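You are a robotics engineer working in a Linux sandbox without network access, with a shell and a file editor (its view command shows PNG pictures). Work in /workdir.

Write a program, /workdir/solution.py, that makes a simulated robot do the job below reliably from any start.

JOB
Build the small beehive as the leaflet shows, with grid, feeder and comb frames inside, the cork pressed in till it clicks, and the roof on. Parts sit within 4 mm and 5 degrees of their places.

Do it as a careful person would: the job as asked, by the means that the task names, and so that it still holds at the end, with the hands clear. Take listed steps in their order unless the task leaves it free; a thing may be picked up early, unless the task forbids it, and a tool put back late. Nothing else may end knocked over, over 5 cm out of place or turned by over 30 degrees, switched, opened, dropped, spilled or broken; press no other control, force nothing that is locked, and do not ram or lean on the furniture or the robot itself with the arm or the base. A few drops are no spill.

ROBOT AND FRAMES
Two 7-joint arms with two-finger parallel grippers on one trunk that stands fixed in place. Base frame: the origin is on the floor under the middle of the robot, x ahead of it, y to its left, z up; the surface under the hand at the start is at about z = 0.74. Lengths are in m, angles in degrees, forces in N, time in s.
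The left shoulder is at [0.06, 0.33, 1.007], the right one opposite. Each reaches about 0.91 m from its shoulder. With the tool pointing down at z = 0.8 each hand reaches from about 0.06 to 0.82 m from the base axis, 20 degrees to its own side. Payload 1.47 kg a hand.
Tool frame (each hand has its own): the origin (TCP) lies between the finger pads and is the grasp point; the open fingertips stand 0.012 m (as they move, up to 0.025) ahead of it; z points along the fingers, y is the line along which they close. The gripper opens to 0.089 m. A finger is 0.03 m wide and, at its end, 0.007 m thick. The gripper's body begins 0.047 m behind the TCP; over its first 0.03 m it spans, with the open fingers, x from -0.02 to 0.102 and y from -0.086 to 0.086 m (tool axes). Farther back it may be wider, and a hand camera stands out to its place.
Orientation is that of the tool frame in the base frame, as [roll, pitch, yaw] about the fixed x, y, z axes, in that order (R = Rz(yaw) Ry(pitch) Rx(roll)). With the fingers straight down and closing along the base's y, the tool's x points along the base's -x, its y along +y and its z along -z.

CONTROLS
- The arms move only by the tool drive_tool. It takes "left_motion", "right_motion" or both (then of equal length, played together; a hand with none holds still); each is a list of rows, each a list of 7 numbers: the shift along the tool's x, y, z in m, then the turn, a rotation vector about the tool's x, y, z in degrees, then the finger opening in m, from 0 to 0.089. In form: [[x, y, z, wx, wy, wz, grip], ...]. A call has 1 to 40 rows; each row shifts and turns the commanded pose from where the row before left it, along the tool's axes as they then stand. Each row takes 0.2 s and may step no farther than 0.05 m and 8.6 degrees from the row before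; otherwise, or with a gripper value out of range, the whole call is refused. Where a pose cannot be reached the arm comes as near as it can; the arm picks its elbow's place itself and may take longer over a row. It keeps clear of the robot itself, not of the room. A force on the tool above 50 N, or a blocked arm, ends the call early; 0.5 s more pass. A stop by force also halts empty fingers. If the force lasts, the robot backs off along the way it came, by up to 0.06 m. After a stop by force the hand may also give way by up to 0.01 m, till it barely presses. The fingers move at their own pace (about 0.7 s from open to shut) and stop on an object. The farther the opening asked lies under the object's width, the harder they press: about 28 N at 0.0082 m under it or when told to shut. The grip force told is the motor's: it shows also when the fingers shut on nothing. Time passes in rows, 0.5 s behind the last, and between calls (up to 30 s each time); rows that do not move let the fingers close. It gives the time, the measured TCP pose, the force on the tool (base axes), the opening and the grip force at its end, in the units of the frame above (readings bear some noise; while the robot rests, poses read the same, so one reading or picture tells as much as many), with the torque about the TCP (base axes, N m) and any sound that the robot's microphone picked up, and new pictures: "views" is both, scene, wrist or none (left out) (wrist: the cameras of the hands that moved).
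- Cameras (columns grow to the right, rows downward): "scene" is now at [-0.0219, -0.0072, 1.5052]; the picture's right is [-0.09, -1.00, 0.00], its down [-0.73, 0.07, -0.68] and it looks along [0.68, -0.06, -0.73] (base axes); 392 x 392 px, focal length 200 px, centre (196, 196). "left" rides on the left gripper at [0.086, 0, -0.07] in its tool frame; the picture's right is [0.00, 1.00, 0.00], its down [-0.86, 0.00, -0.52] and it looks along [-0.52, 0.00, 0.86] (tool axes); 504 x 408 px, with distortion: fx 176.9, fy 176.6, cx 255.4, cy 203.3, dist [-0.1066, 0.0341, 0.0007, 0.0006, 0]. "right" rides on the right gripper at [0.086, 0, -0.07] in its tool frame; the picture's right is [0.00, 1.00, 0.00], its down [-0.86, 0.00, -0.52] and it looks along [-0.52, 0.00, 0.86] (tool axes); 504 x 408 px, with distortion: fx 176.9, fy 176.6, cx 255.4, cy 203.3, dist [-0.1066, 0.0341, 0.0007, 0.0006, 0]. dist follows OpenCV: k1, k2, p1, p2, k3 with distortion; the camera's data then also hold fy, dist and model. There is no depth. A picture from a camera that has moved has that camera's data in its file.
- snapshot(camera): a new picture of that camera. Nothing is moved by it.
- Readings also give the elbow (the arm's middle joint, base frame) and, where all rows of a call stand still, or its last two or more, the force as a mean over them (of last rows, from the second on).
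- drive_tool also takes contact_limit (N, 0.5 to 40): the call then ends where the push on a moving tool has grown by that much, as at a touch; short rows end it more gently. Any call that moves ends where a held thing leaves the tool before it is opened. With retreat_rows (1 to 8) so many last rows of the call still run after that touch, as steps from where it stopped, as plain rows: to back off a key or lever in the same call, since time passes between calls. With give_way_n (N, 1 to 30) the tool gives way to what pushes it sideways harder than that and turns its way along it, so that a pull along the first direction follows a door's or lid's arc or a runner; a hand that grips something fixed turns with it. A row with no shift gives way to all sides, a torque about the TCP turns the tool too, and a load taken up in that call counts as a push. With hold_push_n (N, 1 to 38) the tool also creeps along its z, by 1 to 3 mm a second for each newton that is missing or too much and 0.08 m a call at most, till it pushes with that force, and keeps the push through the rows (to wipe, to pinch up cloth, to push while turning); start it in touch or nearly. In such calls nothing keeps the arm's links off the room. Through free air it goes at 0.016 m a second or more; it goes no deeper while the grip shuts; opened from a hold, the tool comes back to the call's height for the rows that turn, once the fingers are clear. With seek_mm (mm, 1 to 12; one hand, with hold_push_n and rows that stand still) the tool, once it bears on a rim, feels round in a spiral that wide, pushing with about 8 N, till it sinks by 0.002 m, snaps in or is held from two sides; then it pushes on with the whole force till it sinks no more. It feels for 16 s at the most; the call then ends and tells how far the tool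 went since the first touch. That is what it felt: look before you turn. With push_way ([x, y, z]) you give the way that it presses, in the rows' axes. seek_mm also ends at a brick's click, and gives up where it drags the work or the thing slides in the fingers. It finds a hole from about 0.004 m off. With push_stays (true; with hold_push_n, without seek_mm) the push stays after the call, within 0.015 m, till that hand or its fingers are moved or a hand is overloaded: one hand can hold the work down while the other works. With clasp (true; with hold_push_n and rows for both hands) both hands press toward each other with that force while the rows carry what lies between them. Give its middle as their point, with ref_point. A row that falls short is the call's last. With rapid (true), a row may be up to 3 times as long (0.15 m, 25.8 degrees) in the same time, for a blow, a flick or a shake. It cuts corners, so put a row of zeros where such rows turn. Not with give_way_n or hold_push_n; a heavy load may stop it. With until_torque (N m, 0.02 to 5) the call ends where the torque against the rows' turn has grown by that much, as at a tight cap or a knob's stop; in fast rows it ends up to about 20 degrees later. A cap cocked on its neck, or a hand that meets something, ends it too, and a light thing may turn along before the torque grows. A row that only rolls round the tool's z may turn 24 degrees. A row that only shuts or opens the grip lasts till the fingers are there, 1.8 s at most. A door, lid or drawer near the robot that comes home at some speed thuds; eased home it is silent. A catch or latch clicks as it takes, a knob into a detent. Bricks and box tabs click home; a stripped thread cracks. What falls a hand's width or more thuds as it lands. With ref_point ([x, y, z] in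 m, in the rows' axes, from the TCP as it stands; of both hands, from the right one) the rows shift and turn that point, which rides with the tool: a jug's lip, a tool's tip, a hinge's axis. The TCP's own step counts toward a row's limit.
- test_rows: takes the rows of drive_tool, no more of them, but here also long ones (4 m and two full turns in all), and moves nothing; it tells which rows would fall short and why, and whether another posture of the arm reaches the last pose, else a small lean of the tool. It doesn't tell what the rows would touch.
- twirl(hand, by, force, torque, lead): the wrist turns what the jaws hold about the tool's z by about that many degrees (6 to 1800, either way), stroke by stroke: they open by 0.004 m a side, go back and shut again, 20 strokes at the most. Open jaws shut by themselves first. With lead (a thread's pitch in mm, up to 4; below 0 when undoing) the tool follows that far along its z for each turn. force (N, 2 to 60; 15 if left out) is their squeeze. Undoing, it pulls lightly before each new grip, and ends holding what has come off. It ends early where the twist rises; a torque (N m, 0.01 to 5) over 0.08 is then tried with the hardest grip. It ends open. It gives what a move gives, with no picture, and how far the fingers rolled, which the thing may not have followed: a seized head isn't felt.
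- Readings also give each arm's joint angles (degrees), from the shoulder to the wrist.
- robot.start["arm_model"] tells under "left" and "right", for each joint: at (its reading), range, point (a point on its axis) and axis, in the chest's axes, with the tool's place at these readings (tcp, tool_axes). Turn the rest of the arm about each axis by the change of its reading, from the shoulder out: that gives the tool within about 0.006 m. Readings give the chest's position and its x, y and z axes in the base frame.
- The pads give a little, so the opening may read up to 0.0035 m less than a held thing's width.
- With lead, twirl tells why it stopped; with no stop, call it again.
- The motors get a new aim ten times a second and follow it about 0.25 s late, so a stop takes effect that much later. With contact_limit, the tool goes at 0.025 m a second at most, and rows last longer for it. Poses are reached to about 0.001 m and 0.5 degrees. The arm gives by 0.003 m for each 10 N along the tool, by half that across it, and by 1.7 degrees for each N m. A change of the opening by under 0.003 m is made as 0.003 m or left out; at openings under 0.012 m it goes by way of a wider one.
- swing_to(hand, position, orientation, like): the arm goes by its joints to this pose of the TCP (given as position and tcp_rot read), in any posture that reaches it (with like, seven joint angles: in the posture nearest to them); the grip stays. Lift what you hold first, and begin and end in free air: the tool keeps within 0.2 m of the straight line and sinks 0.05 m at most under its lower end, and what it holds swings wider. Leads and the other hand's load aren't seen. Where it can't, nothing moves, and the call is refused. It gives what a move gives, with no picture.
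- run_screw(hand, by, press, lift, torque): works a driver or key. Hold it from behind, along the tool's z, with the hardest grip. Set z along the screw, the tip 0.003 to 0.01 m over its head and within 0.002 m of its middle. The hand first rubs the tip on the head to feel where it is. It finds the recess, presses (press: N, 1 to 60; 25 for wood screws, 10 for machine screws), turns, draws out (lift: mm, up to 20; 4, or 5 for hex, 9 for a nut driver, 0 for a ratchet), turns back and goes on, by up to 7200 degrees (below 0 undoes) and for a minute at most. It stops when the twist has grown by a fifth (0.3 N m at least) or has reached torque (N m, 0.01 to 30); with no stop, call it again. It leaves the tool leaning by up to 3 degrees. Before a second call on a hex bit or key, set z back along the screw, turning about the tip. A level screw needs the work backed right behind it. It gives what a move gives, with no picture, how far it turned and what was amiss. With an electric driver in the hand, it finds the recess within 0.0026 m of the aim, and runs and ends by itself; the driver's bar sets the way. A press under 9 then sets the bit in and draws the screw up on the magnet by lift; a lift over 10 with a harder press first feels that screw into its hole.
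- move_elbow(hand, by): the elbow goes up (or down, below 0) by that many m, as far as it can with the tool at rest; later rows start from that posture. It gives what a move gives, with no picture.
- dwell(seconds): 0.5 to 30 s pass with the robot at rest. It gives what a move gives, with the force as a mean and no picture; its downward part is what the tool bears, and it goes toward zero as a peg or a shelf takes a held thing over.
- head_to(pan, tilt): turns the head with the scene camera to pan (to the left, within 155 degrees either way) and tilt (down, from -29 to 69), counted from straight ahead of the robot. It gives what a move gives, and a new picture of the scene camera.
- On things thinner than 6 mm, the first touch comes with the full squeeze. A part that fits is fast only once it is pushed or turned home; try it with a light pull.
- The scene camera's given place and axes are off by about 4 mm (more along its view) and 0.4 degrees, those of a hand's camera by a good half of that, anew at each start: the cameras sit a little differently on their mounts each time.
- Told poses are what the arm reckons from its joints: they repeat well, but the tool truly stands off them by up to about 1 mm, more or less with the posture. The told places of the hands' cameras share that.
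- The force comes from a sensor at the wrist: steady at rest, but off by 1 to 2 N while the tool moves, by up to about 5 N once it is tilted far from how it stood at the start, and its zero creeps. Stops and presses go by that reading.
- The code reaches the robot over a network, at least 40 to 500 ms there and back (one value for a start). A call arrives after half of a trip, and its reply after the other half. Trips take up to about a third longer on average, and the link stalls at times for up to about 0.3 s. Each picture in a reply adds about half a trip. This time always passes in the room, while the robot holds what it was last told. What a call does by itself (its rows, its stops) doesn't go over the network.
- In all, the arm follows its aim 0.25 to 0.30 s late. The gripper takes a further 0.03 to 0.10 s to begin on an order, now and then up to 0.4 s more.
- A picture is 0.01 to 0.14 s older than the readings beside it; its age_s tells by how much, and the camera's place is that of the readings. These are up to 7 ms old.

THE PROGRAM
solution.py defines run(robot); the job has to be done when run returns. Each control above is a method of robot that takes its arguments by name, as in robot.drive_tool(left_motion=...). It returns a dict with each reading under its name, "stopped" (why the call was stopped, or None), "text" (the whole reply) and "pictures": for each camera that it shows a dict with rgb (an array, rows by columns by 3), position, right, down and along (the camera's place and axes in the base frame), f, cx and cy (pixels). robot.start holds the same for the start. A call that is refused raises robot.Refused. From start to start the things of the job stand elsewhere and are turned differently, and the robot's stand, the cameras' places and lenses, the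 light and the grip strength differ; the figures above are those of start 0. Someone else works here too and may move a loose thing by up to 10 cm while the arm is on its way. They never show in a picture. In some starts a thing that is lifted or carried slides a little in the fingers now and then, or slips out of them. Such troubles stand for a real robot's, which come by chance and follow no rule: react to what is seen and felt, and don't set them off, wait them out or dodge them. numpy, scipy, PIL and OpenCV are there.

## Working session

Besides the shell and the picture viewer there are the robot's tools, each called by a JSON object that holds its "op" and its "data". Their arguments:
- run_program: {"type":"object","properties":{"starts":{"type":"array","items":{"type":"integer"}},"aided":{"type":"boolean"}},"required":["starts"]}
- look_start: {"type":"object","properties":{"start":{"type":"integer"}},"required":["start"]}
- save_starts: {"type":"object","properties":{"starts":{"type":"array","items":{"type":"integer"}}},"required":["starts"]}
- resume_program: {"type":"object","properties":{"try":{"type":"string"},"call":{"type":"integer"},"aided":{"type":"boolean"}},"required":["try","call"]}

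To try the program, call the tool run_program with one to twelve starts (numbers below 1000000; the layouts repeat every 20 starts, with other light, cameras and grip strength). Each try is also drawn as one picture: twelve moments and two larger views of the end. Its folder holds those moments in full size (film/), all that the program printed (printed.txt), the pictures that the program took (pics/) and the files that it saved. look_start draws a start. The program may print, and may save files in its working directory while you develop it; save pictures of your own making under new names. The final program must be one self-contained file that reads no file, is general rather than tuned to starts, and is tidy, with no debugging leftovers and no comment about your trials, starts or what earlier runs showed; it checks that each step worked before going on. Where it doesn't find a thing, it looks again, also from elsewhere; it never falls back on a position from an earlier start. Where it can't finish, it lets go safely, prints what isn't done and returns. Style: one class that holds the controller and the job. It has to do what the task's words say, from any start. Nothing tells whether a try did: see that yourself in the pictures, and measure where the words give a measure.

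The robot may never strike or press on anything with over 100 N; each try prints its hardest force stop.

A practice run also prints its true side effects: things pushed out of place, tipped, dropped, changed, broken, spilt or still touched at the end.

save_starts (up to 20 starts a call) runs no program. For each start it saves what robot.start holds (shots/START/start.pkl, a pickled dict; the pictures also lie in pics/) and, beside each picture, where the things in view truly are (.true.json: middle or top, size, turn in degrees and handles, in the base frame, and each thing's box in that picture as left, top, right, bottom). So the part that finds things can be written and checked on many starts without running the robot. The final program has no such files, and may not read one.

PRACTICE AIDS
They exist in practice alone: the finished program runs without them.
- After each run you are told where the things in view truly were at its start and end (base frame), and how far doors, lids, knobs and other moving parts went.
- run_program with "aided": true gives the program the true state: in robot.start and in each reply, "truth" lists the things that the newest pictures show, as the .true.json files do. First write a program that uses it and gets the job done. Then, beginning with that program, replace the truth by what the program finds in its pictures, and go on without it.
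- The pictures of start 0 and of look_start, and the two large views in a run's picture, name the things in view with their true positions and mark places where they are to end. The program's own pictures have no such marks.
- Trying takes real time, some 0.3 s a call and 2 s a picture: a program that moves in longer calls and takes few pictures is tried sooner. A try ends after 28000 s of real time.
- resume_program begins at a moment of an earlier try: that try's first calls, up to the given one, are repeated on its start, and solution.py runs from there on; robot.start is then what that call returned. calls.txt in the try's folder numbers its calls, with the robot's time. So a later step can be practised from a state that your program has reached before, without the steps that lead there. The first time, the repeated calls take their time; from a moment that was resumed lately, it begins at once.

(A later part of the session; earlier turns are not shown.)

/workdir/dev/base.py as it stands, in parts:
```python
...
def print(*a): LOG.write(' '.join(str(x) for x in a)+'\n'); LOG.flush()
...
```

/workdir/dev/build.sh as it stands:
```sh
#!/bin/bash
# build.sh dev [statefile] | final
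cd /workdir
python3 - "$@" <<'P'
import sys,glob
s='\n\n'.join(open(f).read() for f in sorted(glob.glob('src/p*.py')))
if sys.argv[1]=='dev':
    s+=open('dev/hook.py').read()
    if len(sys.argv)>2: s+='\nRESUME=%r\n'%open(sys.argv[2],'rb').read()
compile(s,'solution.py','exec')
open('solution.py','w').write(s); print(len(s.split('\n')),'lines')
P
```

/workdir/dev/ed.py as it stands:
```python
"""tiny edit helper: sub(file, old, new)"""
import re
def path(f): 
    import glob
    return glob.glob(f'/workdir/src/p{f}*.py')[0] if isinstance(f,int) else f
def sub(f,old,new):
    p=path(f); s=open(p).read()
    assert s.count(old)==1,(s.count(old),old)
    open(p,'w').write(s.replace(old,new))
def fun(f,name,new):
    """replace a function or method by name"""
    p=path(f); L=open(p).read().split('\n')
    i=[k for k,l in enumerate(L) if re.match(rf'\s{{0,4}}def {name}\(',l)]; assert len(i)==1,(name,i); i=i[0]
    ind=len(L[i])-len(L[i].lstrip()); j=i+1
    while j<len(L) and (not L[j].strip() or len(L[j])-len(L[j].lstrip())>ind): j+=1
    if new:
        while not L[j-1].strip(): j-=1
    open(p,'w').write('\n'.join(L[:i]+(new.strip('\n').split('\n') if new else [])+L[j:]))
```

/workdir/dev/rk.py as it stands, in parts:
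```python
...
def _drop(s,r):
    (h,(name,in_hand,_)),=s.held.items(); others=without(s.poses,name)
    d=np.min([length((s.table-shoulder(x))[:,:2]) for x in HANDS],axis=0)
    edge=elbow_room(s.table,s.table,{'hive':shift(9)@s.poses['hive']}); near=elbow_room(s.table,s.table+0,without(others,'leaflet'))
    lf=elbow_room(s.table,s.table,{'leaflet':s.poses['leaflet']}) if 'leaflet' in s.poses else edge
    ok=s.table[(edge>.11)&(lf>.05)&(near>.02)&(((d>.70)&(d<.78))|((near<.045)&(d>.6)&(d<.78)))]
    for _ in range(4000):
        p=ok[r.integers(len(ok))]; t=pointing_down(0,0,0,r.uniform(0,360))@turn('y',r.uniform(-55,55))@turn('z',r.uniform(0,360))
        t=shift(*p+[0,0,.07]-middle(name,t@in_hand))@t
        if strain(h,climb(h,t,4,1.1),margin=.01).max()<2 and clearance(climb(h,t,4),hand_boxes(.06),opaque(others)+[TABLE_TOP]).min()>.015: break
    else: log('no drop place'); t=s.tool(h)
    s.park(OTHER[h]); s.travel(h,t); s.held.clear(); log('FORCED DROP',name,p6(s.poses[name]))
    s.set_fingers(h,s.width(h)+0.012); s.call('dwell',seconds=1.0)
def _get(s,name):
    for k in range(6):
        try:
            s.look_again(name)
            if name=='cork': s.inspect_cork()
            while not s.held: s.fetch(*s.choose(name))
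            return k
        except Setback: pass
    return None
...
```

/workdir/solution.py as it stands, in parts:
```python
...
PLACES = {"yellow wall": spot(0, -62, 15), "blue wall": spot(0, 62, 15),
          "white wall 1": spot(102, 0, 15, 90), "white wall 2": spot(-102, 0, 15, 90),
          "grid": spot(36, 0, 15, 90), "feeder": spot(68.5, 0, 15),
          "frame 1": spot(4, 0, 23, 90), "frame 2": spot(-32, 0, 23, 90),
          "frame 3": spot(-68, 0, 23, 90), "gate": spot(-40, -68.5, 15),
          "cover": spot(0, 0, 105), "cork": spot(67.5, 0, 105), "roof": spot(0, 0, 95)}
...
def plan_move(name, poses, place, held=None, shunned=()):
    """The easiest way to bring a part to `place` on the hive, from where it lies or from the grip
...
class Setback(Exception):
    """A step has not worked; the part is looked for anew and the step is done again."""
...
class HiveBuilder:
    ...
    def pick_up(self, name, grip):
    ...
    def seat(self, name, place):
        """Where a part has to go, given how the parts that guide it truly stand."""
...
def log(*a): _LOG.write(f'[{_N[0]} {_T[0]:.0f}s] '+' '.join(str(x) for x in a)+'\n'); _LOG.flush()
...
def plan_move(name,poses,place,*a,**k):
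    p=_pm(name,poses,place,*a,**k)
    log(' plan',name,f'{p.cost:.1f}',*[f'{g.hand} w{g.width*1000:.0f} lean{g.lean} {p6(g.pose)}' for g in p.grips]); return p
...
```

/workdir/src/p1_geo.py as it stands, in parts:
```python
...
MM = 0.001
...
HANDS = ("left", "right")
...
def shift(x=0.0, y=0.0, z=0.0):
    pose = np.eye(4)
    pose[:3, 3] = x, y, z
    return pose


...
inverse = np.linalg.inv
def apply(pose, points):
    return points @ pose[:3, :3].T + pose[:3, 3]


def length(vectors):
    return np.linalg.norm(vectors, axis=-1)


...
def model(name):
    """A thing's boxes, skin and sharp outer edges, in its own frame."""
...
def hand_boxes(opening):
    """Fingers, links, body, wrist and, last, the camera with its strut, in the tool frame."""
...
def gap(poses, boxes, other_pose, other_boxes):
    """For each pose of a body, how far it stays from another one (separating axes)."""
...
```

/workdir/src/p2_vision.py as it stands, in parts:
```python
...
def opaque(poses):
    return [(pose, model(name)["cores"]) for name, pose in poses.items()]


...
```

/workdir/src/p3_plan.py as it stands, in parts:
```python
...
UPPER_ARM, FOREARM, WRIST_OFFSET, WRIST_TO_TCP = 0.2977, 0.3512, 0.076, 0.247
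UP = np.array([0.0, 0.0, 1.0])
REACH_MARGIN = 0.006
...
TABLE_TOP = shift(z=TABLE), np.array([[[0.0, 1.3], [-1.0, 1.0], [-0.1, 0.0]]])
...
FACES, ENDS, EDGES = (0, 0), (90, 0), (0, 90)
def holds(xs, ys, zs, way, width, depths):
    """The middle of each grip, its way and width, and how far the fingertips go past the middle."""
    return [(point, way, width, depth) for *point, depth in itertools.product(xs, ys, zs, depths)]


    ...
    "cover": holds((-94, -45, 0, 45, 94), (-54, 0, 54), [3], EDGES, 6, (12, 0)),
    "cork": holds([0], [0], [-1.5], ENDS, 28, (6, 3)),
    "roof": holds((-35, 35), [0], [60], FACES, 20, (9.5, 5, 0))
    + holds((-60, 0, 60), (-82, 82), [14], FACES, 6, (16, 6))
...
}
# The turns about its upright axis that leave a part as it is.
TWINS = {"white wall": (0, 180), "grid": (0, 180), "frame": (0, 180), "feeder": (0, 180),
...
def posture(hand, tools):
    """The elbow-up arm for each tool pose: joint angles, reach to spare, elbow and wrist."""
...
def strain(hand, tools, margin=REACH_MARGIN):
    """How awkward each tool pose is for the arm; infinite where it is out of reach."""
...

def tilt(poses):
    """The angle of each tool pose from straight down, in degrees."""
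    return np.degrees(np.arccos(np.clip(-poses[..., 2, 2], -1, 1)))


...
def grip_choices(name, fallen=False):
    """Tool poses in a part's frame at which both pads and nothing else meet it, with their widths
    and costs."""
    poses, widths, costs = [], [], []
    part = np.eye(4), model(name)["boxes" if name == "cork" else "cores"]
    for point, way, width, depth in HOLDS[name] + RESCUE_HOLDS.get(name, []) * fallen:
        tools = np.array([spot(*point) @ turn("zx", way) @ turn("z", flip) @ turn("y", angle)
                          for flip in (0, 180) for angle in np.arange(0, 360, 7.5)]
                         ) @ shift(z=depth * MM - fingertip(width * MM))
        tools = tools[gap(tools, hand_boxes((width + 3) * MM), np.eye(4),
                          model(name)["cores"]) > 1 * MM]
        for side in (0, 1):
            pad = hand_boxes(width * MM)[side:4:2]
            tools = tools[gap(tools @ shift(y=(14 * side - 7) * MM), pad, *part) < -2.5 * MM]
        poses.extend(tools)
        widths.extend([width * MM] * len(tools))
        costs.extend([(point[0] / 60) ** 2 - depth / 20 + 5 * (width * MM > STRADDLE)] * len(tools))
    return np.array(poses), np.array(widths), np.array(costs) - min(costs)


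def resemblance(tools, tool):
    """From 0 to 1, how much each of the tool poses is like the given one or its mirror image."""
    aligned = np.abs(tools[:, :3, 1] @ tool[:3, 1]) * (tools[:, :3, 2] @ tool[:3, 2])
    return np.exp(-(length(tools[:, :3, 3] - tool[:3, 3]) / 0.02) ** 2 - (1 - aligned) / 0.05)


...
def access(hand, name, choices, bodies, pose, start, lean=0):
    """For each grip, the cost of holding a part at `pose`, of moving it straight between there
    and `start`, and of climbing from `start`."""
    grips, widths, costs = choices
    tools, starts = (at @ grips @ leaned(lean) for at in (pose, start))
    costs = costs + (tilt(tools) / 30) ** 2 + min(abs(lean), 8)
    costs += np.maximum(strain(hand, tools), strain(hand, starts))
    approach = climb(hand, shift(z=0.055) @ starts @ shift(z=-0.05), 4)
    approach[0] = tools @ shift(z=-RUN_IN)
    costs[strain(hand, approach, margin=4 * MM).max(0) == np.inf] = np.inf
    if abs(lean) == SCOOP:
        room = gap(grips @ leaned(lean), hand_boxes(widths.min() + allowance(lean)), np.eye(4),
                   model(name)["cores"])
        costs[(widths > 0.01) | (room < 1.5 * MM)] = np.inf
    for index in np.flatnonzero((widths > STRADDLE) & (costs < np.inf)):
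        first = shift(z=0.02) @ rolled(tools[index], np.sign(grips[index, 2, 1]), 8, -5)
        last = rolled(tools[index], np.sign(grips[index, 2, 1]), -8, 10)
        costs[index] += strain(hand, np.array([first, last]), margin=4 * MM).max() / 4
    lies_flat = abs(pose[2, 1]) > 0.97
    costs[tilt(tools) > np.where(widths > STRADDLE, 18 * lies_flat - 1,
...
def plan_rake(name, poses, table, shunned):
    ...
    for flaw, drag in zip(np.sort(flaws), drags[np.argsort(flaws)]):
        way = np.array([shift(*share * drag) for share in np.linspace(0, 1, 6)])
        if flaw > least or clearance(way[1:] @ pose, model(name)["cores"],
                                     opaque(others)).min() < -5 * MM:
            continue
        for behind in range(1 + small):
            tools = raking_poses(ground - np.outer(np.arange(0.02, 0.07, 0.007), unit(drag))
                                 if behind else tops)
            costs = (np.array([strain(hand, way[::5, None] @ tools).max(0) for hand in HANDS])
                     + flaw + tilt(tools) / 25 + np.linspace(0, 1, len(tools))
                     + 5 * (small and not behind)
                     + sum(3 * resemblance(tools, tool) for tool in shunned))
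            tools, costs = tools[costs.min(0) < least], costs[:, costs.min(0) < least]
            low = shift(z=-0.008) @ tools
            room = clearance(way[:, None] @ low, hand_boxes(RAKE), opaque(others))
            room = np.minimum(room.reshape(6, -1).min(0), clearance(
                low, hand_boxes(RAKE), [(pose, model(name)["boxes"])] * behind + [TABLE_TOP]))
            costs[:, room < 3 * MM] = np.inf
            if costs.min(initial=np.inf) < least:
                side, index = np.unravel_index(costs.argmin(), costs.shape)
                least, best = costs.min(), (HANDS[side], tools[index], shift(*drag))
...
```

```bash
cd /workdir/dev; export OMP_NUM_THREADS=1 OPENBLAS_NUM_THREADS=1 PYTHONPATH=.:$PYTHONPATH
timeout 250 python3 t4.py 0 1 2 3 4 5 6 7 8 9 > /tmp/n0.txt 2>&1 &
timeout 250 python3 t4.py 10 11 12 13 14 15 16 17 18 19 > /tmp/n1.txt 2>&1; wait; cat /tmp/n0.txt /tmp/n1.txt > /tmp/before.txt; wc -l /tmp/before.txt; head -2 /tmp/before.txt
python3 - <<'E'
from ed import *
sub(3,'''    part = np.eye(4), model(name)["boxes" if name == "cork" else "cores"]
''','''    inset, part = (17.5, CORK_AXIS) if name == "cork" else (7, model(name)["cores"])
''')
sub(3,'''        for side in (0, 1):
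            pad = hand_boxes(width * MM)[side:4:2]
            tools = tools[gap(tools @ shift(y=(14 * side - 7) * MM), pad, *part) < -2.5 * MM]
''','''        for side in (0, 1):
            tools = tools[gap(tools @ shift(y=(2 * side - 1) * inset * MM),
                              hand_boxes(width * MM)[side:4:2], np.eye(4), part) < -2.5 * MM]
''')
sub(3,'''    "cork": holds([0], [0], [-1.5], ENDS, 28, (6, 3)),
''','''    "cork": holds([0], [0], [-1.5], ENDS, 28, (12, 9, 6, 3))
    + holds([0], [0], [8], ENDS, 28, (6, 4)),
''')
sub(3,'''# The turns about its upright axis that leave''','''# The pads meet the round cork only where they are level with this stretch of its axis.
CORK_AXIS = np.array([[[0, 0], [0, 0], [8, 24]]]) * MM
# The turns about its upright axis that leave''')
sub(3,'''def tilt(poses):''','''def wrist_room(hand, tools, bodies):
    """For each tool pose, how far the bulky wrist joint stays from the bodies and the table."""
    wrists, gaps = posture(hand, tools)["wrist"], []
    for pose, boxes in (*bodies, TABLE_TOP):
        points = apply(inverse(pose), wrists)[..., None, :]
        gaps.append(length(points - np.clip(points, boxes[..., 0], boxes[..., 1])).min(-1))
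    return np.min(gaps, axis=0) - WRIST_RADIUS


def tilt(poses):''')
sub(3,'''UP = np.array''','''WRIST_RADIUS = 0.09
UP = np.array''')
sub(3,'''    costs[strain(hand, approach, margin=4 * MM).max(0) == np.inf] = np.inf
''','''    costs[strain(hand, approach, margin=4 * MM).max(0) == np.inf] = np.inf
    costs[wrist_room(hand, tools, bodies) < 0] = np.inf
''')
sub(3,'''            costs = (np.array([strain(hand, way[::5, None] @ tools).max(0) for hand in HANDS])
                     + flaw + tilt(tools) / 25 + np.linspace(0, 1, len(tools))
                     + 5 * (small and not behind)
                     + sum(3 * resemblance(tools, tool) for tool in shunned))
''','''            swept = way[:, None] @ tools
            costs = np.array([np.where(wrist_room(hand, swept, opaque(others)) > 0.01,
                                       strain(hand, swept), np.inf).max(0) for hand in HANDS])
            costs += (flaw + tilt(tools) / 25 + np.linspace(0, 1, len(tools))
                      + 5 * (small and not behind)
                      + sum(3 * resemblance(tools, tool) for tool in shunned))
''')
E
timeout 250 python3 t4.py 0 1 2 3 4 5 6 7 8 9 > /tmp/n0.txt 2>&1 &
timeout 250 python3 t4.py 10 11 12 13 14 15 16 17 18 19 > /tmp/n1.txt 2>&1; wait; cat /tmp/n0.txt /tmp/n1.txt > /tmp/after.txt
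python3 - <<'E'
for a,b in zip(open('/tmp/before.txt'),open('/tmp/after.txt')):
    for x,y in zip(a.split('|')[:-1],b.split('|')[:-1]):
        if x!=y: print(a.split(':')[0],x,'->',y)
E
wc -l /tmp/after.txt; cat v18.py
```

```text
20 /tmp/before.txt
0: yel 1.5 r15|bll 0.4 l0|wh2 0.1 l0|wh1 0.1 r0|grd 0.1 l0|fer 0.4 l8|fr2 0.4 r0|fr1 0.6 r0|fr3 1.0 l8|gae 6.0 l5w44>r0w18|cor 0.5 r0|cok 0.4 l0|rof 0.0 r0| 21
1: yel 0.0 l0|bll 1.4 l15|wh1 0.1 r0|wh2 0.1 l0|grd 0.2 l8|fer 0.4 r8|fr2 0.5 r0|fr3 0.6 l0|fr1 0.6 r0|cor 0.3 r0|cok 0.6 r8|rof 0.0 r0| 18
19 /tmp/after.txt
"""chains of hand-overs for a fallen part, over layouts and places: v18.py part"""
from tr import *
from multiprocessing import Pool
import os
if os.environ.get('OLD'): exec(open('src_bak13/p3_plan.py').read())
name=sys.argv[1]; N=int(sys.argv[2]); k=list(PLACES).index(name)
def states():
    out={}
    for f in sorted(glob.glob('/workdir/runs/04[59]_start*/state*.pkl')+glob.glob('/workdir/runs/037_start*/state*.pkl')):
        s=pickle.load(open(f,'rb')); lay=int(f.split('start')[1].split('/')[0])%20
        if len(s['built'])==k and not s['held'] and lay not in out: out[lay]=s
    return out
S=states()
def chain(P):
    t=time.process_time(); p=plan_move(name,P,PLACES[name]); t=time.process_time()-t; out=[f'{p.cost:.0f}']
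    if not p.grips: return 'NONE',t
    g=p.grips[0]
    for n in range(5):
        out.append(f'{g.hand[0]}{g.width*1000:.0f}')
        p=plan_move(name,P,PLACES[name],Grip(g.hand,g.pose,g.width,0))
        if len(p.grips)==1: return ' '.join(out)+(' LONG' if n>3 else ''),t
        if not p.grips: return ' '.join(out)+' STUCK',t
        g=p.grips[1]
    return ' '.join(out)+' LOOP',t
def one(c):
    lay,i=c; s=S[lay]; r=np.random.default_rng(c); P=s['poses']
    if lay in(8,11,12) and name=='gate': P={n:DRAW@p if n=='hive' or n in s['built'] else p for n,p in P.items()}
    T=s['table'][(elbow_room(s['table'],s['table'],without(P,name))>model(name)['size'].max()/2+.02)&(length(s['table'][:,:2])<.78)]
    if not len(T): return f'{lay}/{i} [] 0 noroom'
    at=T[r.integers(len(T))]; a=[(-90,0),(70,0),(20,90),(180,0)][[0,1,0,2,0,3][i%6]] if name=='gate' else {'cover':[(180,0),(0,0)],'roof':[(170,0),(0,0)],'feeder':[(90,0),(0,90)],'cork':[(95,0),(180,0)]}.get(name,[(-90,0),(90,0)])[i%2]
    base=shift(*at[:2],.8)@turn('z',r.uniform(0,360))@turn('xy',a)@shift(*-model(name)['middle'])
    pose=next(resting(name,base)); c,t=chain({**P,name:pose})
    return f"{lay}/{i} {at[:2].round(2)} {c} ({t:.0f}s)"
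if __name__=='__main__':
    with Pool(2) as Q:
        print('\n'.join(Q.map(one,[(lay,i) for lay in sorted(S) for i in range(N)],1)),flush=True)
```

```bash
cd /workdir/dev; export OMP_NUM_THREADS=1 OPENBLAS_NUM_THREADS=1 PYTHONPATH=.:$PYTHONPATH
cut -d: -f1 /tmp/after.txt | tr '\n' ' '; tail -1 /tmp/n0.txt | cut -c1-30; grep -c Error /tmp/n0.txt /tmp/n1.txt
sed -i "s/out.append(f'{g.hand\[0\]}{g.width\*1000:.0f}')/out.append(f'{g.hand[0]}{g.width*1000:.0f}'+(f'z{(g.pose@shift(z=fingertip(g.width)))[2,3]*1000:.0f}a{np.degrees(np.arccos(g.pose[2,2])):.0f}' if name=='cork' else ''))/" v18.py
timeout 560 python3 v18.py cork 2 | cut -c1-70 | paste - - 
```

```text
0 1 2 3 4 5 6 7 8 9 10 11 12 13 14 15 16 17 18 9: yel 0.0 l0|bll 0.1 l0|wh2 0
/tmp/n0.txt:0
/tmp/n1.txt:0
0/0 [0.52 0.44] 6 l28z-2a90 r28z18a180 (11s)	0/1 [ 0.36 -0.12] 6 l28z10a23 r28z18a165 (13s)
1/0 [ 0.44 -0.24] NONE (16s)	1/1 [ 0.3  -0.18] 6 l28z10a23 r28z18a165 (12s)
2/0 [0.58 0.42] 6 l28z-2a90 r28z18a180 (8s)	2/1 [ 0.48 -0.32] 7 r28z10a23 l28z18a158 (9s)
3/0 [0.66 0.34] 6 l28z-2a90 r28z18a180 (10s)	3/1 [0.46 0.42] 6 l28z10a23 r28z18a165 (11s)
4/0 [0.4  0.12] 6 l28z-2a90 r28z18a180 (10s)	4/1 [ 0.42 -0.24] 7 r28z10a23 l28z18a165 (11s)
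5/0 [0.74 0.14] 6 l28z-2a98 r28z18a172 (9s)	5/1 [ 0.46 -0.54] NONE (12s)
6/0 [ 0.3  -0.24] 6 l28z-2a90 r28z18a180 (11s)	6/1 [ 0.46 -0.58] 6 r28z10a23 l28z18a165 (11s)
7/0 [0.5 0.4] 6 l28z-2a90 r28z18a180 (10s)	7/1 [0.6  0.36] 6 l28z10a23 r28z18a165 (11s)
8/0 [0.52 0.36] 6 l28z-2a90 r28z18a180 (10s)	8/1 [0.64 0.42] 6 l28z10a23 r28z18a165 (10s)
9/0 [ 0.46 -0.22] 6 l28z-2a90 r28z18a180 (11s)	9/1 [ 0.36 -0.4 ] 6 r28z10a23 l28z18a165 (11s)
10/0 [0.58 0.16] NONE (13s)	10/1 [0.44 0.56] 6 l28z10a23 r28z18a165 (11s)
11/0 [ 0.52 -0.5 ] 6 r28z-2a90 l28z18a180 (9s)	11/1 [ 0.48 -0.34] 6 r28z10a23 l28z18a165 (10s)
12/0 [0.42 0.  ] 6 l28z-2a90 r28z18a180 (13s)	12/1 [0.54 0.48] 6 l28z10a23 r28z18a165 (10s)
13/0 [0.44 0.46] 6 l28z-1a90 r28z18a180 (8s)	13/1 [0.42 0.52] 6 l28z10a23 r28z18a165 (9s)
14/0 [ 0.44 -0.48] 7 r28z-2a90 l28z18a158 (7s)	14/1 [ 0.42 -0.6 ] 7 r28z10a23 l28z18a158 (8s)
15/0 [0.52 0.48] 6 l28z-1a90 r28z18a180 (11s)	15/1 [0.48 0.38] 7 l28z9a30 r28z15a180 (11s)
16/0 [ 0.3  -0.04] 6 l28z-2a90 r28z18a180 (13s)	16/1 [ 0.58 -0.2 ] 7 r28z10a23 l28z18a165 (13s)
17/0 [0.7 0.3] 6 l28z-2a90 r28z18a180 (10s)	17/1 [ 0.44 -0.5 ] 6 r28z10a23 l28z18a165 (10s)
18/0 [0.6  0.42] 6 l28z-1a90 r28z18a180 (9s)	18/1 [0.4  0.44] 6 l28z10a23 r28z18a165 (10s)
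19/0 [ 0.32 -0.08] 6 l28z-2a90 r28z18a180 (15s)	19/1 [ 0.44 -0.18] NONE (18s)
```

```bash
cd /workdir/dev; cp -r ../src src_bak17; python3 - <<'E'
s=open('rk.py').read()
s=s[:s.index('def _get')].replace("(edge>.11)&(lf>.05)&(near>.02)&(((d>.70)&(d<.78))|((near<.045)&(d>.6)&(d<.78)))","(edge>.16)&(lf>.10)&(near>.03)&(d>.5)&(d<.76)").replace("[0,0,.07]","[0,0,.05]")
s+='''
_de=HiveBuilder.deliver; _done=set(); _ch=HiveBuilder.choose
def _rng(s): return np.random.default_rng([len(_done),int(abs(s.robot.start['left_position'][0])*1e4)])
def _deliver(s,name,place):
    if name=='cork' and name not in _done:
        _done.add(name); _drop(s,_rng(s)); raise Setback('the cork was dropped on purpose')
    return _de(s,name,place)
def _choose(s,step):
    k=int(abs(s.robot.start['left_position'][0])*1e4)%3
    if step==('cover','roof','-')[k] and 'gate' not in _done:
        _done.add('gate'); p=plan_move('gate',s.poses,PLACES['gate']); log('SABOTAGE',step,p.cost)
        if p.grips:
            try: s.pick_up('gate',p.grips[0]); _drop(s,_rng(s))
            finally: s.poses['gate']=s.seat('gate',PLACES['gate'])
            raise Setback('the gate was pulled on purpose')
    return _ch(s,step)
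HiveBuilder.deliver=_deliver; HiveBuilder.choose=_choose
'''
open('rk2.py','w').write(s)
E
cd ..; dev/build.sh dev; cat dev/rk2.py >> solution.py; python3 -c "import ast;ast.parse(open('solution.py').read())"
```

```text
2161 lines
```

{"op": "run_program", "data": {"starts": [561,563,565,567,568,570,572,574,577,578], "aided": true}}

```text
start 561: the program ran to its end; ended at 2245 s after 989 calls; force stops 0; side effects: none; picture: runs/057_start561/film.png
truly, at the start (base frame, m): hive floor middle [0.528, -0.107, 0.807], turned -106.0 degrees; yellow hive wall middle [0.568, 0.174, 0.8], turned -91.0 degrees; blue hive wall middle [0.631, 0.172, 0.8], turned -91.0 degrees; white hive wall middle [0.501, 0.289, 0.8], turned -91.0 degrees; white hive wall middle [0.498, 0.141, 0.8], turned -91.0 degrees; red queen grid middle [0.436, 0.291, 0.799], turned -91.0 degrees; comb frame middle [0.432, 0.143, 0.796], turned -91.0 degrees; comb frame middle [0.37, 0.292, 0.796], turned -91.0 degrees; comb frame middle [0.366, 0.144, 0.796], turned -91.0 degrees; green entrance gate middle [0.425, 0.415, 0.754], turned -149.0 degrees; bee feeder middle [0.336, -0.045, 0.782], turned 177.0 degrees; inner cover middle [0.416, -0.376, 0.753], turned -89.0 degrees; hive roof middle [0.649, -0.445, 0.775], turned -179.0 degrees; cork middle [0.308, -0.226, 0.752], turned -160.0 degrees; panel board middle [0.5, 0.215, 0.771], turned -91.0 degrees
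truly, at the end (base frame, m): hive floor middle [0.527, -0.106, 0.807], turned -105.0 degrees; yellow hive wall middle [0.48, -0.093, 0.8], turned -105.0 degrees; white hive wall middle [0.567, -0.012, 0.8], turned 165.0 degrees; white hive wall middle [0.514, -0.209, 0.8], turned 165.0 degrees; green entrance gate middle [0.476, -0.051, 0.788], turned -105.0 degrees; inner cover middle [0.541, -0.111, 0.858], turned -105.0 degrees; hive roof middle [0.649, -0.445, 0.775], turned -179.0 degrees; cork middle [0.619, -0.556, 0.755], turned -33.0 degrees
Setback: the gate has left the fingers.
Setback: the cover has left the fingers.
Setback: the cork was dropped on purpose.
Setback: there is no way to fetch the cork.
Setback: there is no way to fetch the cork.
Setback: there is no way to fetch the cork.
Setback: there is no way to fetch the cork.
Setback: there is no way to fetch the cork.
Setback: there is no way to fetch the cork.
Setback: there is no way to fetch the cork.
Setback: there is no way to fetch the cork.
Stopped: the cork could not be built in.
Not done: cork, roof.

start 563: the program ran to its end; ended at 1941 s after 972 calls; force stops 0; side effects: none; picture: runs/057_start563/film.png
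truly, at the start (base frame, m): hive floor middle [0.5, -0.196, 0.807], turned -89.0 degrees; yellow hive wall middle [0.561, 0.059, 0.8], turned -89.0 degrees; blue hive wall middle [0.624, 0.06, 0.8], turned -89.0 degrees; white hive wall middle [0.49, 0.172, 0.8], turned -89.0 degrees; white hive wall middle [0.492, 0.024, 0.8], turned -89.0 degrees; red queen grid middle [0.424, 0.171, 0.799], turned -89.0 degrees; comb frame middle [0.426, 0.023, 0.796], turned -89.0 degrees; comb frame middle [0.358, 0.17, 0.796], turned -89.0 degrees; comb frame middle [0.36, 0.022, 0.796], turned -89.0 degrees; green entrance gate middle [0.664, 0.2, 0.75], turned 163.0 degrees; bee feeder middle [0.329, -0.247, 0.782], turned -67.0 degrees; inner cover middle [0.324, -0.519, 0.753], turned -92.0 degrees; hive roof middle [0.56, -0.49, 0.775], turned -112.0 degrees; cork middle [0.638, -0.262, 0.752], turned 176.0 degrees; panel board middle [0.491, 0.098, 0.771], turned -89.0 degrees
truly, at the end (base frame, m): hive floor middle [0.499, -0.195, 0.807], turned -88.0 degrees; yellow hive wall middle [0.451, -0.196, 0.8], turned -88.0 degrees; white hive wall middle [0.518, -0.297, 0.8], turned -178.0 degrees; white hive wall middle [0.511, -0.093, 0.8], turned -178.0 degrees; green entrance gate middle [0.434, -0.157, 0.788], turned -87.0 degrees; hive roof middle [0.515, -0.195, 0.87], turned -88.0 degrees
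Setback: the gate has left the fingers.
Setback: the fingers have missed the gate.
Setback: the fingers have missed the gate.
Setback: the fingers have missed the gate.
Setback: the gate has to be picked up anew.
Setback: the cork was dropped on purpose.
Setback: the gate was pulled on purpose.
The hive is built.

start 565: the program ran to its end; ended at 1890 s after 906 calls; force stops 0; side effects: none; picture: runs/057_start565/film.png
truly, at the start (base frame, m): hive floor middle [0.524, -0.207, 0.807], turned -74.0 degrees; yellow hive wall middle [0.53, 0.088, 0.8], turned -92.0 degrees; blue hive wall middle [0.594, 0.086, 0.8], turned -92.0 degrees; white hive wall middle [0.465, 0.204, 0.8], turned -92.0 degrees; white hive wall middle [0.46, 0.056, 0.8], turned -92.0 degrees; red queen grid middle [0.399, 0.206, 0.799], turned -92.0 degrees; comb frame middle [0.394, 0.058, 0.796], turned -92.0 degrees; comb frame middle [0.333, 0.209, 0.796], turned -92.0 degrees; comb frame middle [0.328, 0.061, 0.796], turned -92.0 degrees; green entrance gate middle [0.583, 0.328, 0.754], turned -71.0 degrees; bee feeder middle [0.33, -0.097, 0.782], turned -82.0 degrees; inner cover middle [0.35, -0.552, 0.753], turned -80.0 degrees; hive roof middle [0.584, -0.528, 0.775], turned 84.0 degrees; cork middle [0.333, -0.306, 0.752], turned -129.0 degrees; panel board middle [0.463, 0.13, 0.771], turned -92.0 degrees; leaflet middle [0.793, -0.155, 0.873], turned -95.0 degrees
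truly, at the end (base frame, m): hive floor middle [0.525, -0.207, 0.807], turned -75.0 degrees; yellow hive wall middle [0.479, -0.218, 0.8], turned -75.0 degrees; white hive wall middle [0.567, -0.301, 0.8], turned -165.0 degrees; white hive wall middle [0.513, -0.104, 0.8], turned -164.0 degrees; green entrance gate middle [0.453, -0.183, 0.788], turned -75.0 degrees; hive roof middle [0.54, -0.203, 0.87], turned 105.0 degrees
Setback: the feeder is not where it was.
Setback: the gate was pulled on purpose.
Setback: the cork was dropped on purpose.
Setback: the left hand was held up.
The hive is built.

start 567: the program ran to its end; ended at 1097 s after 571 calls; force stops 0; side effects: none; picture: runs/057_start567/film.png
truly, at the start (base frame, m): hive floor middle [0.544, -0.224, 0.807], turned 167.0 degrees; yellow hive wall middle [0.542, 0.035, 0.8], turned -102.0 degrees; blue hive wall middle [0.604, 0.022, 0.8], turned -102.0 degrees; white hive wall middle [0.497, 0.161, 0.8], turned -102.0 degrees; white hive wall middle [0.467, 0.016, 0.8], turned -102.0 degrees; red queen grid middle [0.433, 0.174, 0.799], turned -102.0 degrees; comb frame middle [0.403, 0.029, 0.796], turned -102.0 degrees; comb frame middle [0.368, 0.187, 0.796], turned -102.0 degrees; comb frame middle [0.338, 0.043, 0.796], turned -102.0 degrees; green entrance gate middle [0.657, 0.194, 0.754], turned -15.0 degrees; bee feeder middle [0.343, -0.2, 0.782], turned -20.0 degrees; inner cover middle [0.337, -0.466, 0.753], turned -92.0 degrees; hive roof middle [0.557, -0.514, 0.775], turned -80.0 degrees; cork middle [0.323, -0.305, 0.752], turned 65.0 degrees; panel board middle [0.482, 0.088, 0.771], turned -102.0 degrees
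truly, at the end (base frame, m): hive floor middle [0.544, -0.224, 0.807], turned 167.0 degrees; yellow hive wall middle [0.555, -0.177, 0.8], turned 167.0 degrees; blue hive wall middle [0.528, -0.297, 0.8], turned 167.0 degrees; white hive wall middle [0.441, -0.216, 0.8], turned -102.0 degrees; green entrance gate middle [0.597, -0.17, 0.788], turned 168.0 degrees; hive roof middle [0.541, -0.239, 0.87], turned -13.0 degrees
Setback: the cork was dropped on purpose.
The hive is built.

start 568: the program ran to its end; ended at 1260 s after 639 calls; force stops 0; side effects: none; picture: runs/057_start568/film.png
truly, at the start (base frame, m): hive floor middle [0.642, -0.154, 0.807], turned 104.0 degrees; yellow hive wall middle [0.627, 0.14, 0.8], turned -86.0 degrees; blue hive wall middle [0.691, 0.144, 0.8], turned -86.0 degrees; white hive wall middle [0.551, 0.249, 0.8], turned -86.0 degrees; white hive wall middle [0.561, 0.101, 0.8], turned -86.0 degrees; red queen grid middle [0.485, 0.244, 0.799], turned -86.0 degrees; comb frame middle [0.495, 0.097, 0.796], turned -86.0 degrees; comb frame middle [0.419, 0.24, 0.796], turned -86.0 degrees; comb frame middle [0.429, 0.092, 0.796], turned -86.0 degrees; green entrance gate middle [0.654, 0.401, 0.745], turned -66.0 degrees; bee feeder middle [0.453, -0.052, 0.782], turned -120.0 degrees; inner cover middle [0.47, -0.436, 0.753], turned 93.0 degrees; hive roof middle [0.698, -0.433, 0.775], turned -172.0 degrees; cork middle [0.413, -0.169, 0.752], turned -138.0 degrees; panel board middle [0.556, 0.175, 0.771], turned -86.0 degrees
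truly, at the end (base frame, m): hive floor middle [0.606, -0.15, 0.807], turned 106.0 degrees; yellow hive wall middle [0.652, -0.138, 0.8], turned 106.0 degrees; blue hive wall middle [0.533, -0.169, 0.8], turned 106.0 degrees; green entrance gate middle [0.677, -0.172, 0.788], turned 106.0 degrees; hive roof middle [0.592, -0.154, 0.87], turned -74.0 degrees
Setback: the cork was dropped on purpose.
The hive is built.

start 570: the program ran to its end; ended at 1838 s after 801 calls; force stops 0; side effects: none; picture: runs/057_start570/film.png
truly, at the start (base frame, m): hive floor middle [0.566, -0.017, 0.807], turned -101.0 degrees; yellow hive wall middle [0.554, 0.302, 0.8], turned -75.0 degrees; blue hive wall middle [0.615, 0.318, 0.8], turned -75.0 degrees; white hive wall middle [0.458, 0.395, 0.8], turned -75.0 degrees; white hive wall middle [0.495, 0.252, 0.8], turned -75.0 degrees; red queen grid middle [0.394, 0.378, 0.799], turned -75.0 degrees; comb frame middle [0.432, 0.235, 0.796], turned -75.0 degrees; comb frame middle [0.33, 0.361, 0.796], turned -75.0 degrees; comb frame middle [0.372, 0.219, 0.796], turned -76.0 degrees; green entrance gate middle [0.323, 0.196, 0.754], turned 105.0 degrees; bee feeder middle [0.366, -0.091, 0.782], turned -140.0 degrees; inner cover middle [0.383, -0.273, 0.753], turned -89.0 degrees; hive roof middle [0.563, -0.333, 0.775], turned -89.0 degrees; cork middle [0.337, 0.09, 0.752], turned 122.0 degrees; panel board middle [0.477, 0.323, 0.771], turned -75.0 degrees; leaflet middle [0.822, -0.056, 0.873], turned -89.0 degrees
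truly, at the end (base frame, m): hive floor middle [0.565, -0.018, 0.807], turned -102.0 degrees; yellow hive wall middle [0.518, -0.009, 0.8], turned -102.0 degrees; green entrance gate middle [0.511, 0.033, 0.788], turned -102.0 degrees; hive roof middle [0.58, -0.022, 0.87], turned -102.0 degrees; panel board middle [0.477, 0.323, 0.771], turned -75.0 degrees
Setback: the feeder is not where it was.
Setback: the gate has left the fingers.
Setback: the cork was dropped on purpose.
Setback: the cork has left the fingers.
The hive is built.

start 572: the program ran to its end; ended at 2736 s after 1157 calls; force stops 0; side effects: none; picture: runs/057_start572/film.png
truly, at the start (base frame, m): hive floor middle [0.639, -0.125, 0.807], turned 162.0 degrees; yellow hive wall middle [0.653, 0.219, 0.8], turned -80.0 degrees; blue hive wall middle [0.716, 0.23, 0.8], turned -80.0 degrees; white hive wall middle [0.565, 0.318, 0.8], turned -80.0 degrees; white hive wall middle [0.592, 0.173, 0.8], turned -80.0 degrees; red queen grid middle [0.5, 0.306, 0.799], turned -80.0 degrees; comb frame middle [0.527, 0.161, 0.796], turned -80.0 degrees; comb frame middle [0.435, 0.294, 0.796], turned -80.0 degrees; comb frame middle [0.462, 0.149, 0.796], turned -80.0 degrees; green entrance gate middle [0.653, 0.436, 0.745], turned 74.0 degrees; bee feeder middle [0.444, -0.027, 0.782], turned 16.0 degrees; inner cover middle [0.446, -0.424, 0.753], turned -87.0 degrees; hive roof middle [0.681, -0.462, 0.775], turned 171.0 degrees; cork middle [0.431, -0.181, 0.752], turned 28.0 degrees; panel board middle [0.578, 0.246, 0.771], turned -80.0 degrees
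truly, at the end (base frame, m): hive floor middle [0.605, -0.124, 0.807], turned 164.0 degrees; yellow hive wall middle [0.619, -0.078, 0.8], turned 164.0 degrees; blue hive wall middle [0.586, -0.196, 0.8], turned 164.0 degrees; white hive wall middle [0.504, -0.109, 0.8], turned -106.0 degrees; green entrance gate middle [0.662, -0.074, 0.788], turned 164.0 degrees; hive roof middle [0.602, -0.14, 0.87], turned 164.0 degrees
Setback: the fingers have missed the gate.
Setback: the gate was pulled on purpose.
Setback: the cork was dropped on purpose.
Setback: the cork lay where it could not be gripped.
Setback: the cork lay where it could not be gripped.
Setback: the cork lay where it could not be gripped.
Setback: the cork lay where it could not be gripped.
Setback: the cork lay where it could not be gripped.
The hive is built.

start 574: the program ran to its end; ended at 1628 s after 762 calls; force stops 0; side effects: none; picture: runs/057_start574/film.png
truly, at the start (base frame, m): hive floor middle [0.643, -0.125, 0.807], turned -97.0 degrees; yellow hive wall middle [0.634, 0.16, 0.8], turned -90.0 degrees; blue hive wall middle [0.698, 0.16, 0.8], turned -90.0 degrees; white hive wall middle [0.565, 0.274, 0.8], turned -90.0 degrees; white hive wall middle [0.565, 0.126, 0.8], turned -90.0 degrees; red queen grid middle [0.499, 0.274, 0.799], turned -90.0 degrees; comb frame middle [0.499, 0.126, 0.796], turned -90.0 degrees; comb frame middle [0.433, 0.274, 0.796], turned -90.0 degrees; comb frame middle [0.433, 0.126, 0.796], turned -90.0 degrees; green entrance gate middle [0.526, 0.4, 0.745], turned 7.0 degrees; bee feeder middle [0.407, -0.188, 0.782], turned 67.0 degrees; inner cover middle [0.457, -0.389, 0.753], turned -102.0 degrees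; hive roof middle [0.656, -0.402, 0.775], turned -91.0 degrees; cork middle [0.497, -0.09, 0.752], turned -148.0 degrees; panel board middle [0.565, 0.2, 0.771], turned -90.0 degrees
truly, at the end (base frame, m): hive floor middle [0.643, -0.125, 0.807], turned -97.0 degrees; yellow hive wall middle [0.596, -0.12, 0.8], turned -97.0 degrees; white hive wall middle [0.672, -0.026, 0.8], turned 173.0 degrees; green entrance gate middle [0.547, 0.003, 0.745], turned 162.0 degrees; inner cover middle [0.658, -0.127, 0.858], turned -97.0 degrees; hive roof middle [0.656, -0.402, 0.775], turned -91.0 degrees; cork middle [0.564, -0.13, 0.754], turned 122.0 degrees
Setback: the blue wall has left the fingers.
Setback: the grid has left the fingers.
Setback: the grid lay where it could not be gripped.
Setback: the fingers have missed the grid.
Setback: the gate was pulled on purpose.
Stopped: the cover has left the fingers.
Not done: gate, cover, cork, roof.

start 577: the program ran to its end; ended at 1845 s after 841 calls; force stops 0; side effects: none; picture: runs/057_start577/film.png
truly, at the start (base frame, m): hive floor middle [0.52, -0.129, 0.807], turned -98.0 degrees; yellow hive wall middle [0.542, 0.153, 0.8], turned -90.0 degrees; blue hive wall middle [0.606, 0.154, 0.8], turned -90.0 degrees; white hive wall middle [0.472, 0.267, 0.8], turned -90.0 degrees; white hive wall middle [0.473, 0.119, 0.8], turned -90.0 degrees; red queen grid middle [0.406, 0.266, 0.799], turned -90.0 degrees; comb frame middle [0.407, 0.118, 0.796], turned -90.0 degrees; comb frame middle [0.34, 0.266, 0.796], turned -90.0 degrees; comb frame middle [0.341, 0.118, 0.796], turned -90.0 degrees; green entrance gate middle [0.626, 0.34, 0.755], turned 30.0 degrees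; bee feeder middle [0.299, -0.044, 0.782], turned 8.0 degrees; inner cover middle [0.379, -0.395, 0.753], turned -86.0 degrees; hive roof middle [0.628, -0.457, 0.775], turned 4.0 degrees; cork middle [0.377, -0.228, 0.752], turned -173.0 degrees; panel board middle [0.473, 0.193, 0.771], turned -90.0 degrees
truly, at the end (base frame, m): hive floor middle [0.52, -0.129, 0.807], turned -98.0 degrees; yellow hive wall middle [0.473, -0.123, 0.8], turned -98.0 degrees; green entrance gate middle [0.463, -0.082, 0.788], turned -98.0 degrees; hive roof middle [0.535, -0.131, 0.87], turned 82.0 degrees
Setback: the gate was pulled on purpose.
Setback: the cover is not where it was.
Setback: the cork was dropped on purpose.
The hive is built.

start 578: the program ran to its end; ended at 1319 s after 659 calls; force stops 0; side effects: none; picture: runs/057_start578/film.png
truly, at the start (base frame, m): hive floor middle [0.583, -0.156, 0.807], turned 82.0 degrees; yellow hive wall middle [0.584, 0.11, 0.8], turned -90.0 degrees; blue hive wall middle [0.648, 0.11, 0.8], turned -90.0 degrees; white hive wall middle [0.515, 0.224, 0.8], turned -90.0 degrees; white hive wall middle [0.515, 0.076, 0.8], turned -90.0 degrees; red queen grid middle [0.449, 0.224, 0.799], turned -90.0 degrees; comb frame middle [0.449, 0.076, 0.796], turned -90.0 degrees; comb frame middle [0.383, 0.224, 0.796], turned -90.0 degrees; comb frame middle [0.383, 0.076, 0.796], turned -90.0 degrees; green entrance gate middle [0.652, 0.337, 0.745], turned -127.0 degrees; bee feeder middle [0.33, -0.098, 0.782], turned -177.0 degrees; inner cover middle [0.396, -0.374, 0.753], turned -90.0 degrees; hive roof middle [0.621, -0.448, 0.775], turned -95.0 degrees; cork middle [0.427, -0.19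, 0.752], turned 92.0 degrees; panel board middle [0.515, 0.15, 0.771], turned -90.0 degrees
truly, at the end (base frame, m): hive floor middle [0.583, -0.156, 0.807], turned 82.0 degrees; blue hive wall middle [0.51, -0.145, 0.8], turned 82.0 degrees; white hive wall middle [0.554, -0.254, 0.8], turned 172.0 degrees; white hive wall middle [0.583, -0.052, 0.8], turned 172.0 degrees; hive roof middle [0.57, -0.155, 0.87], turned -98.0 degrees
Setback: the cover is not where it was.
Setback: the cork was dropped on purpose.
The hive is built.
```

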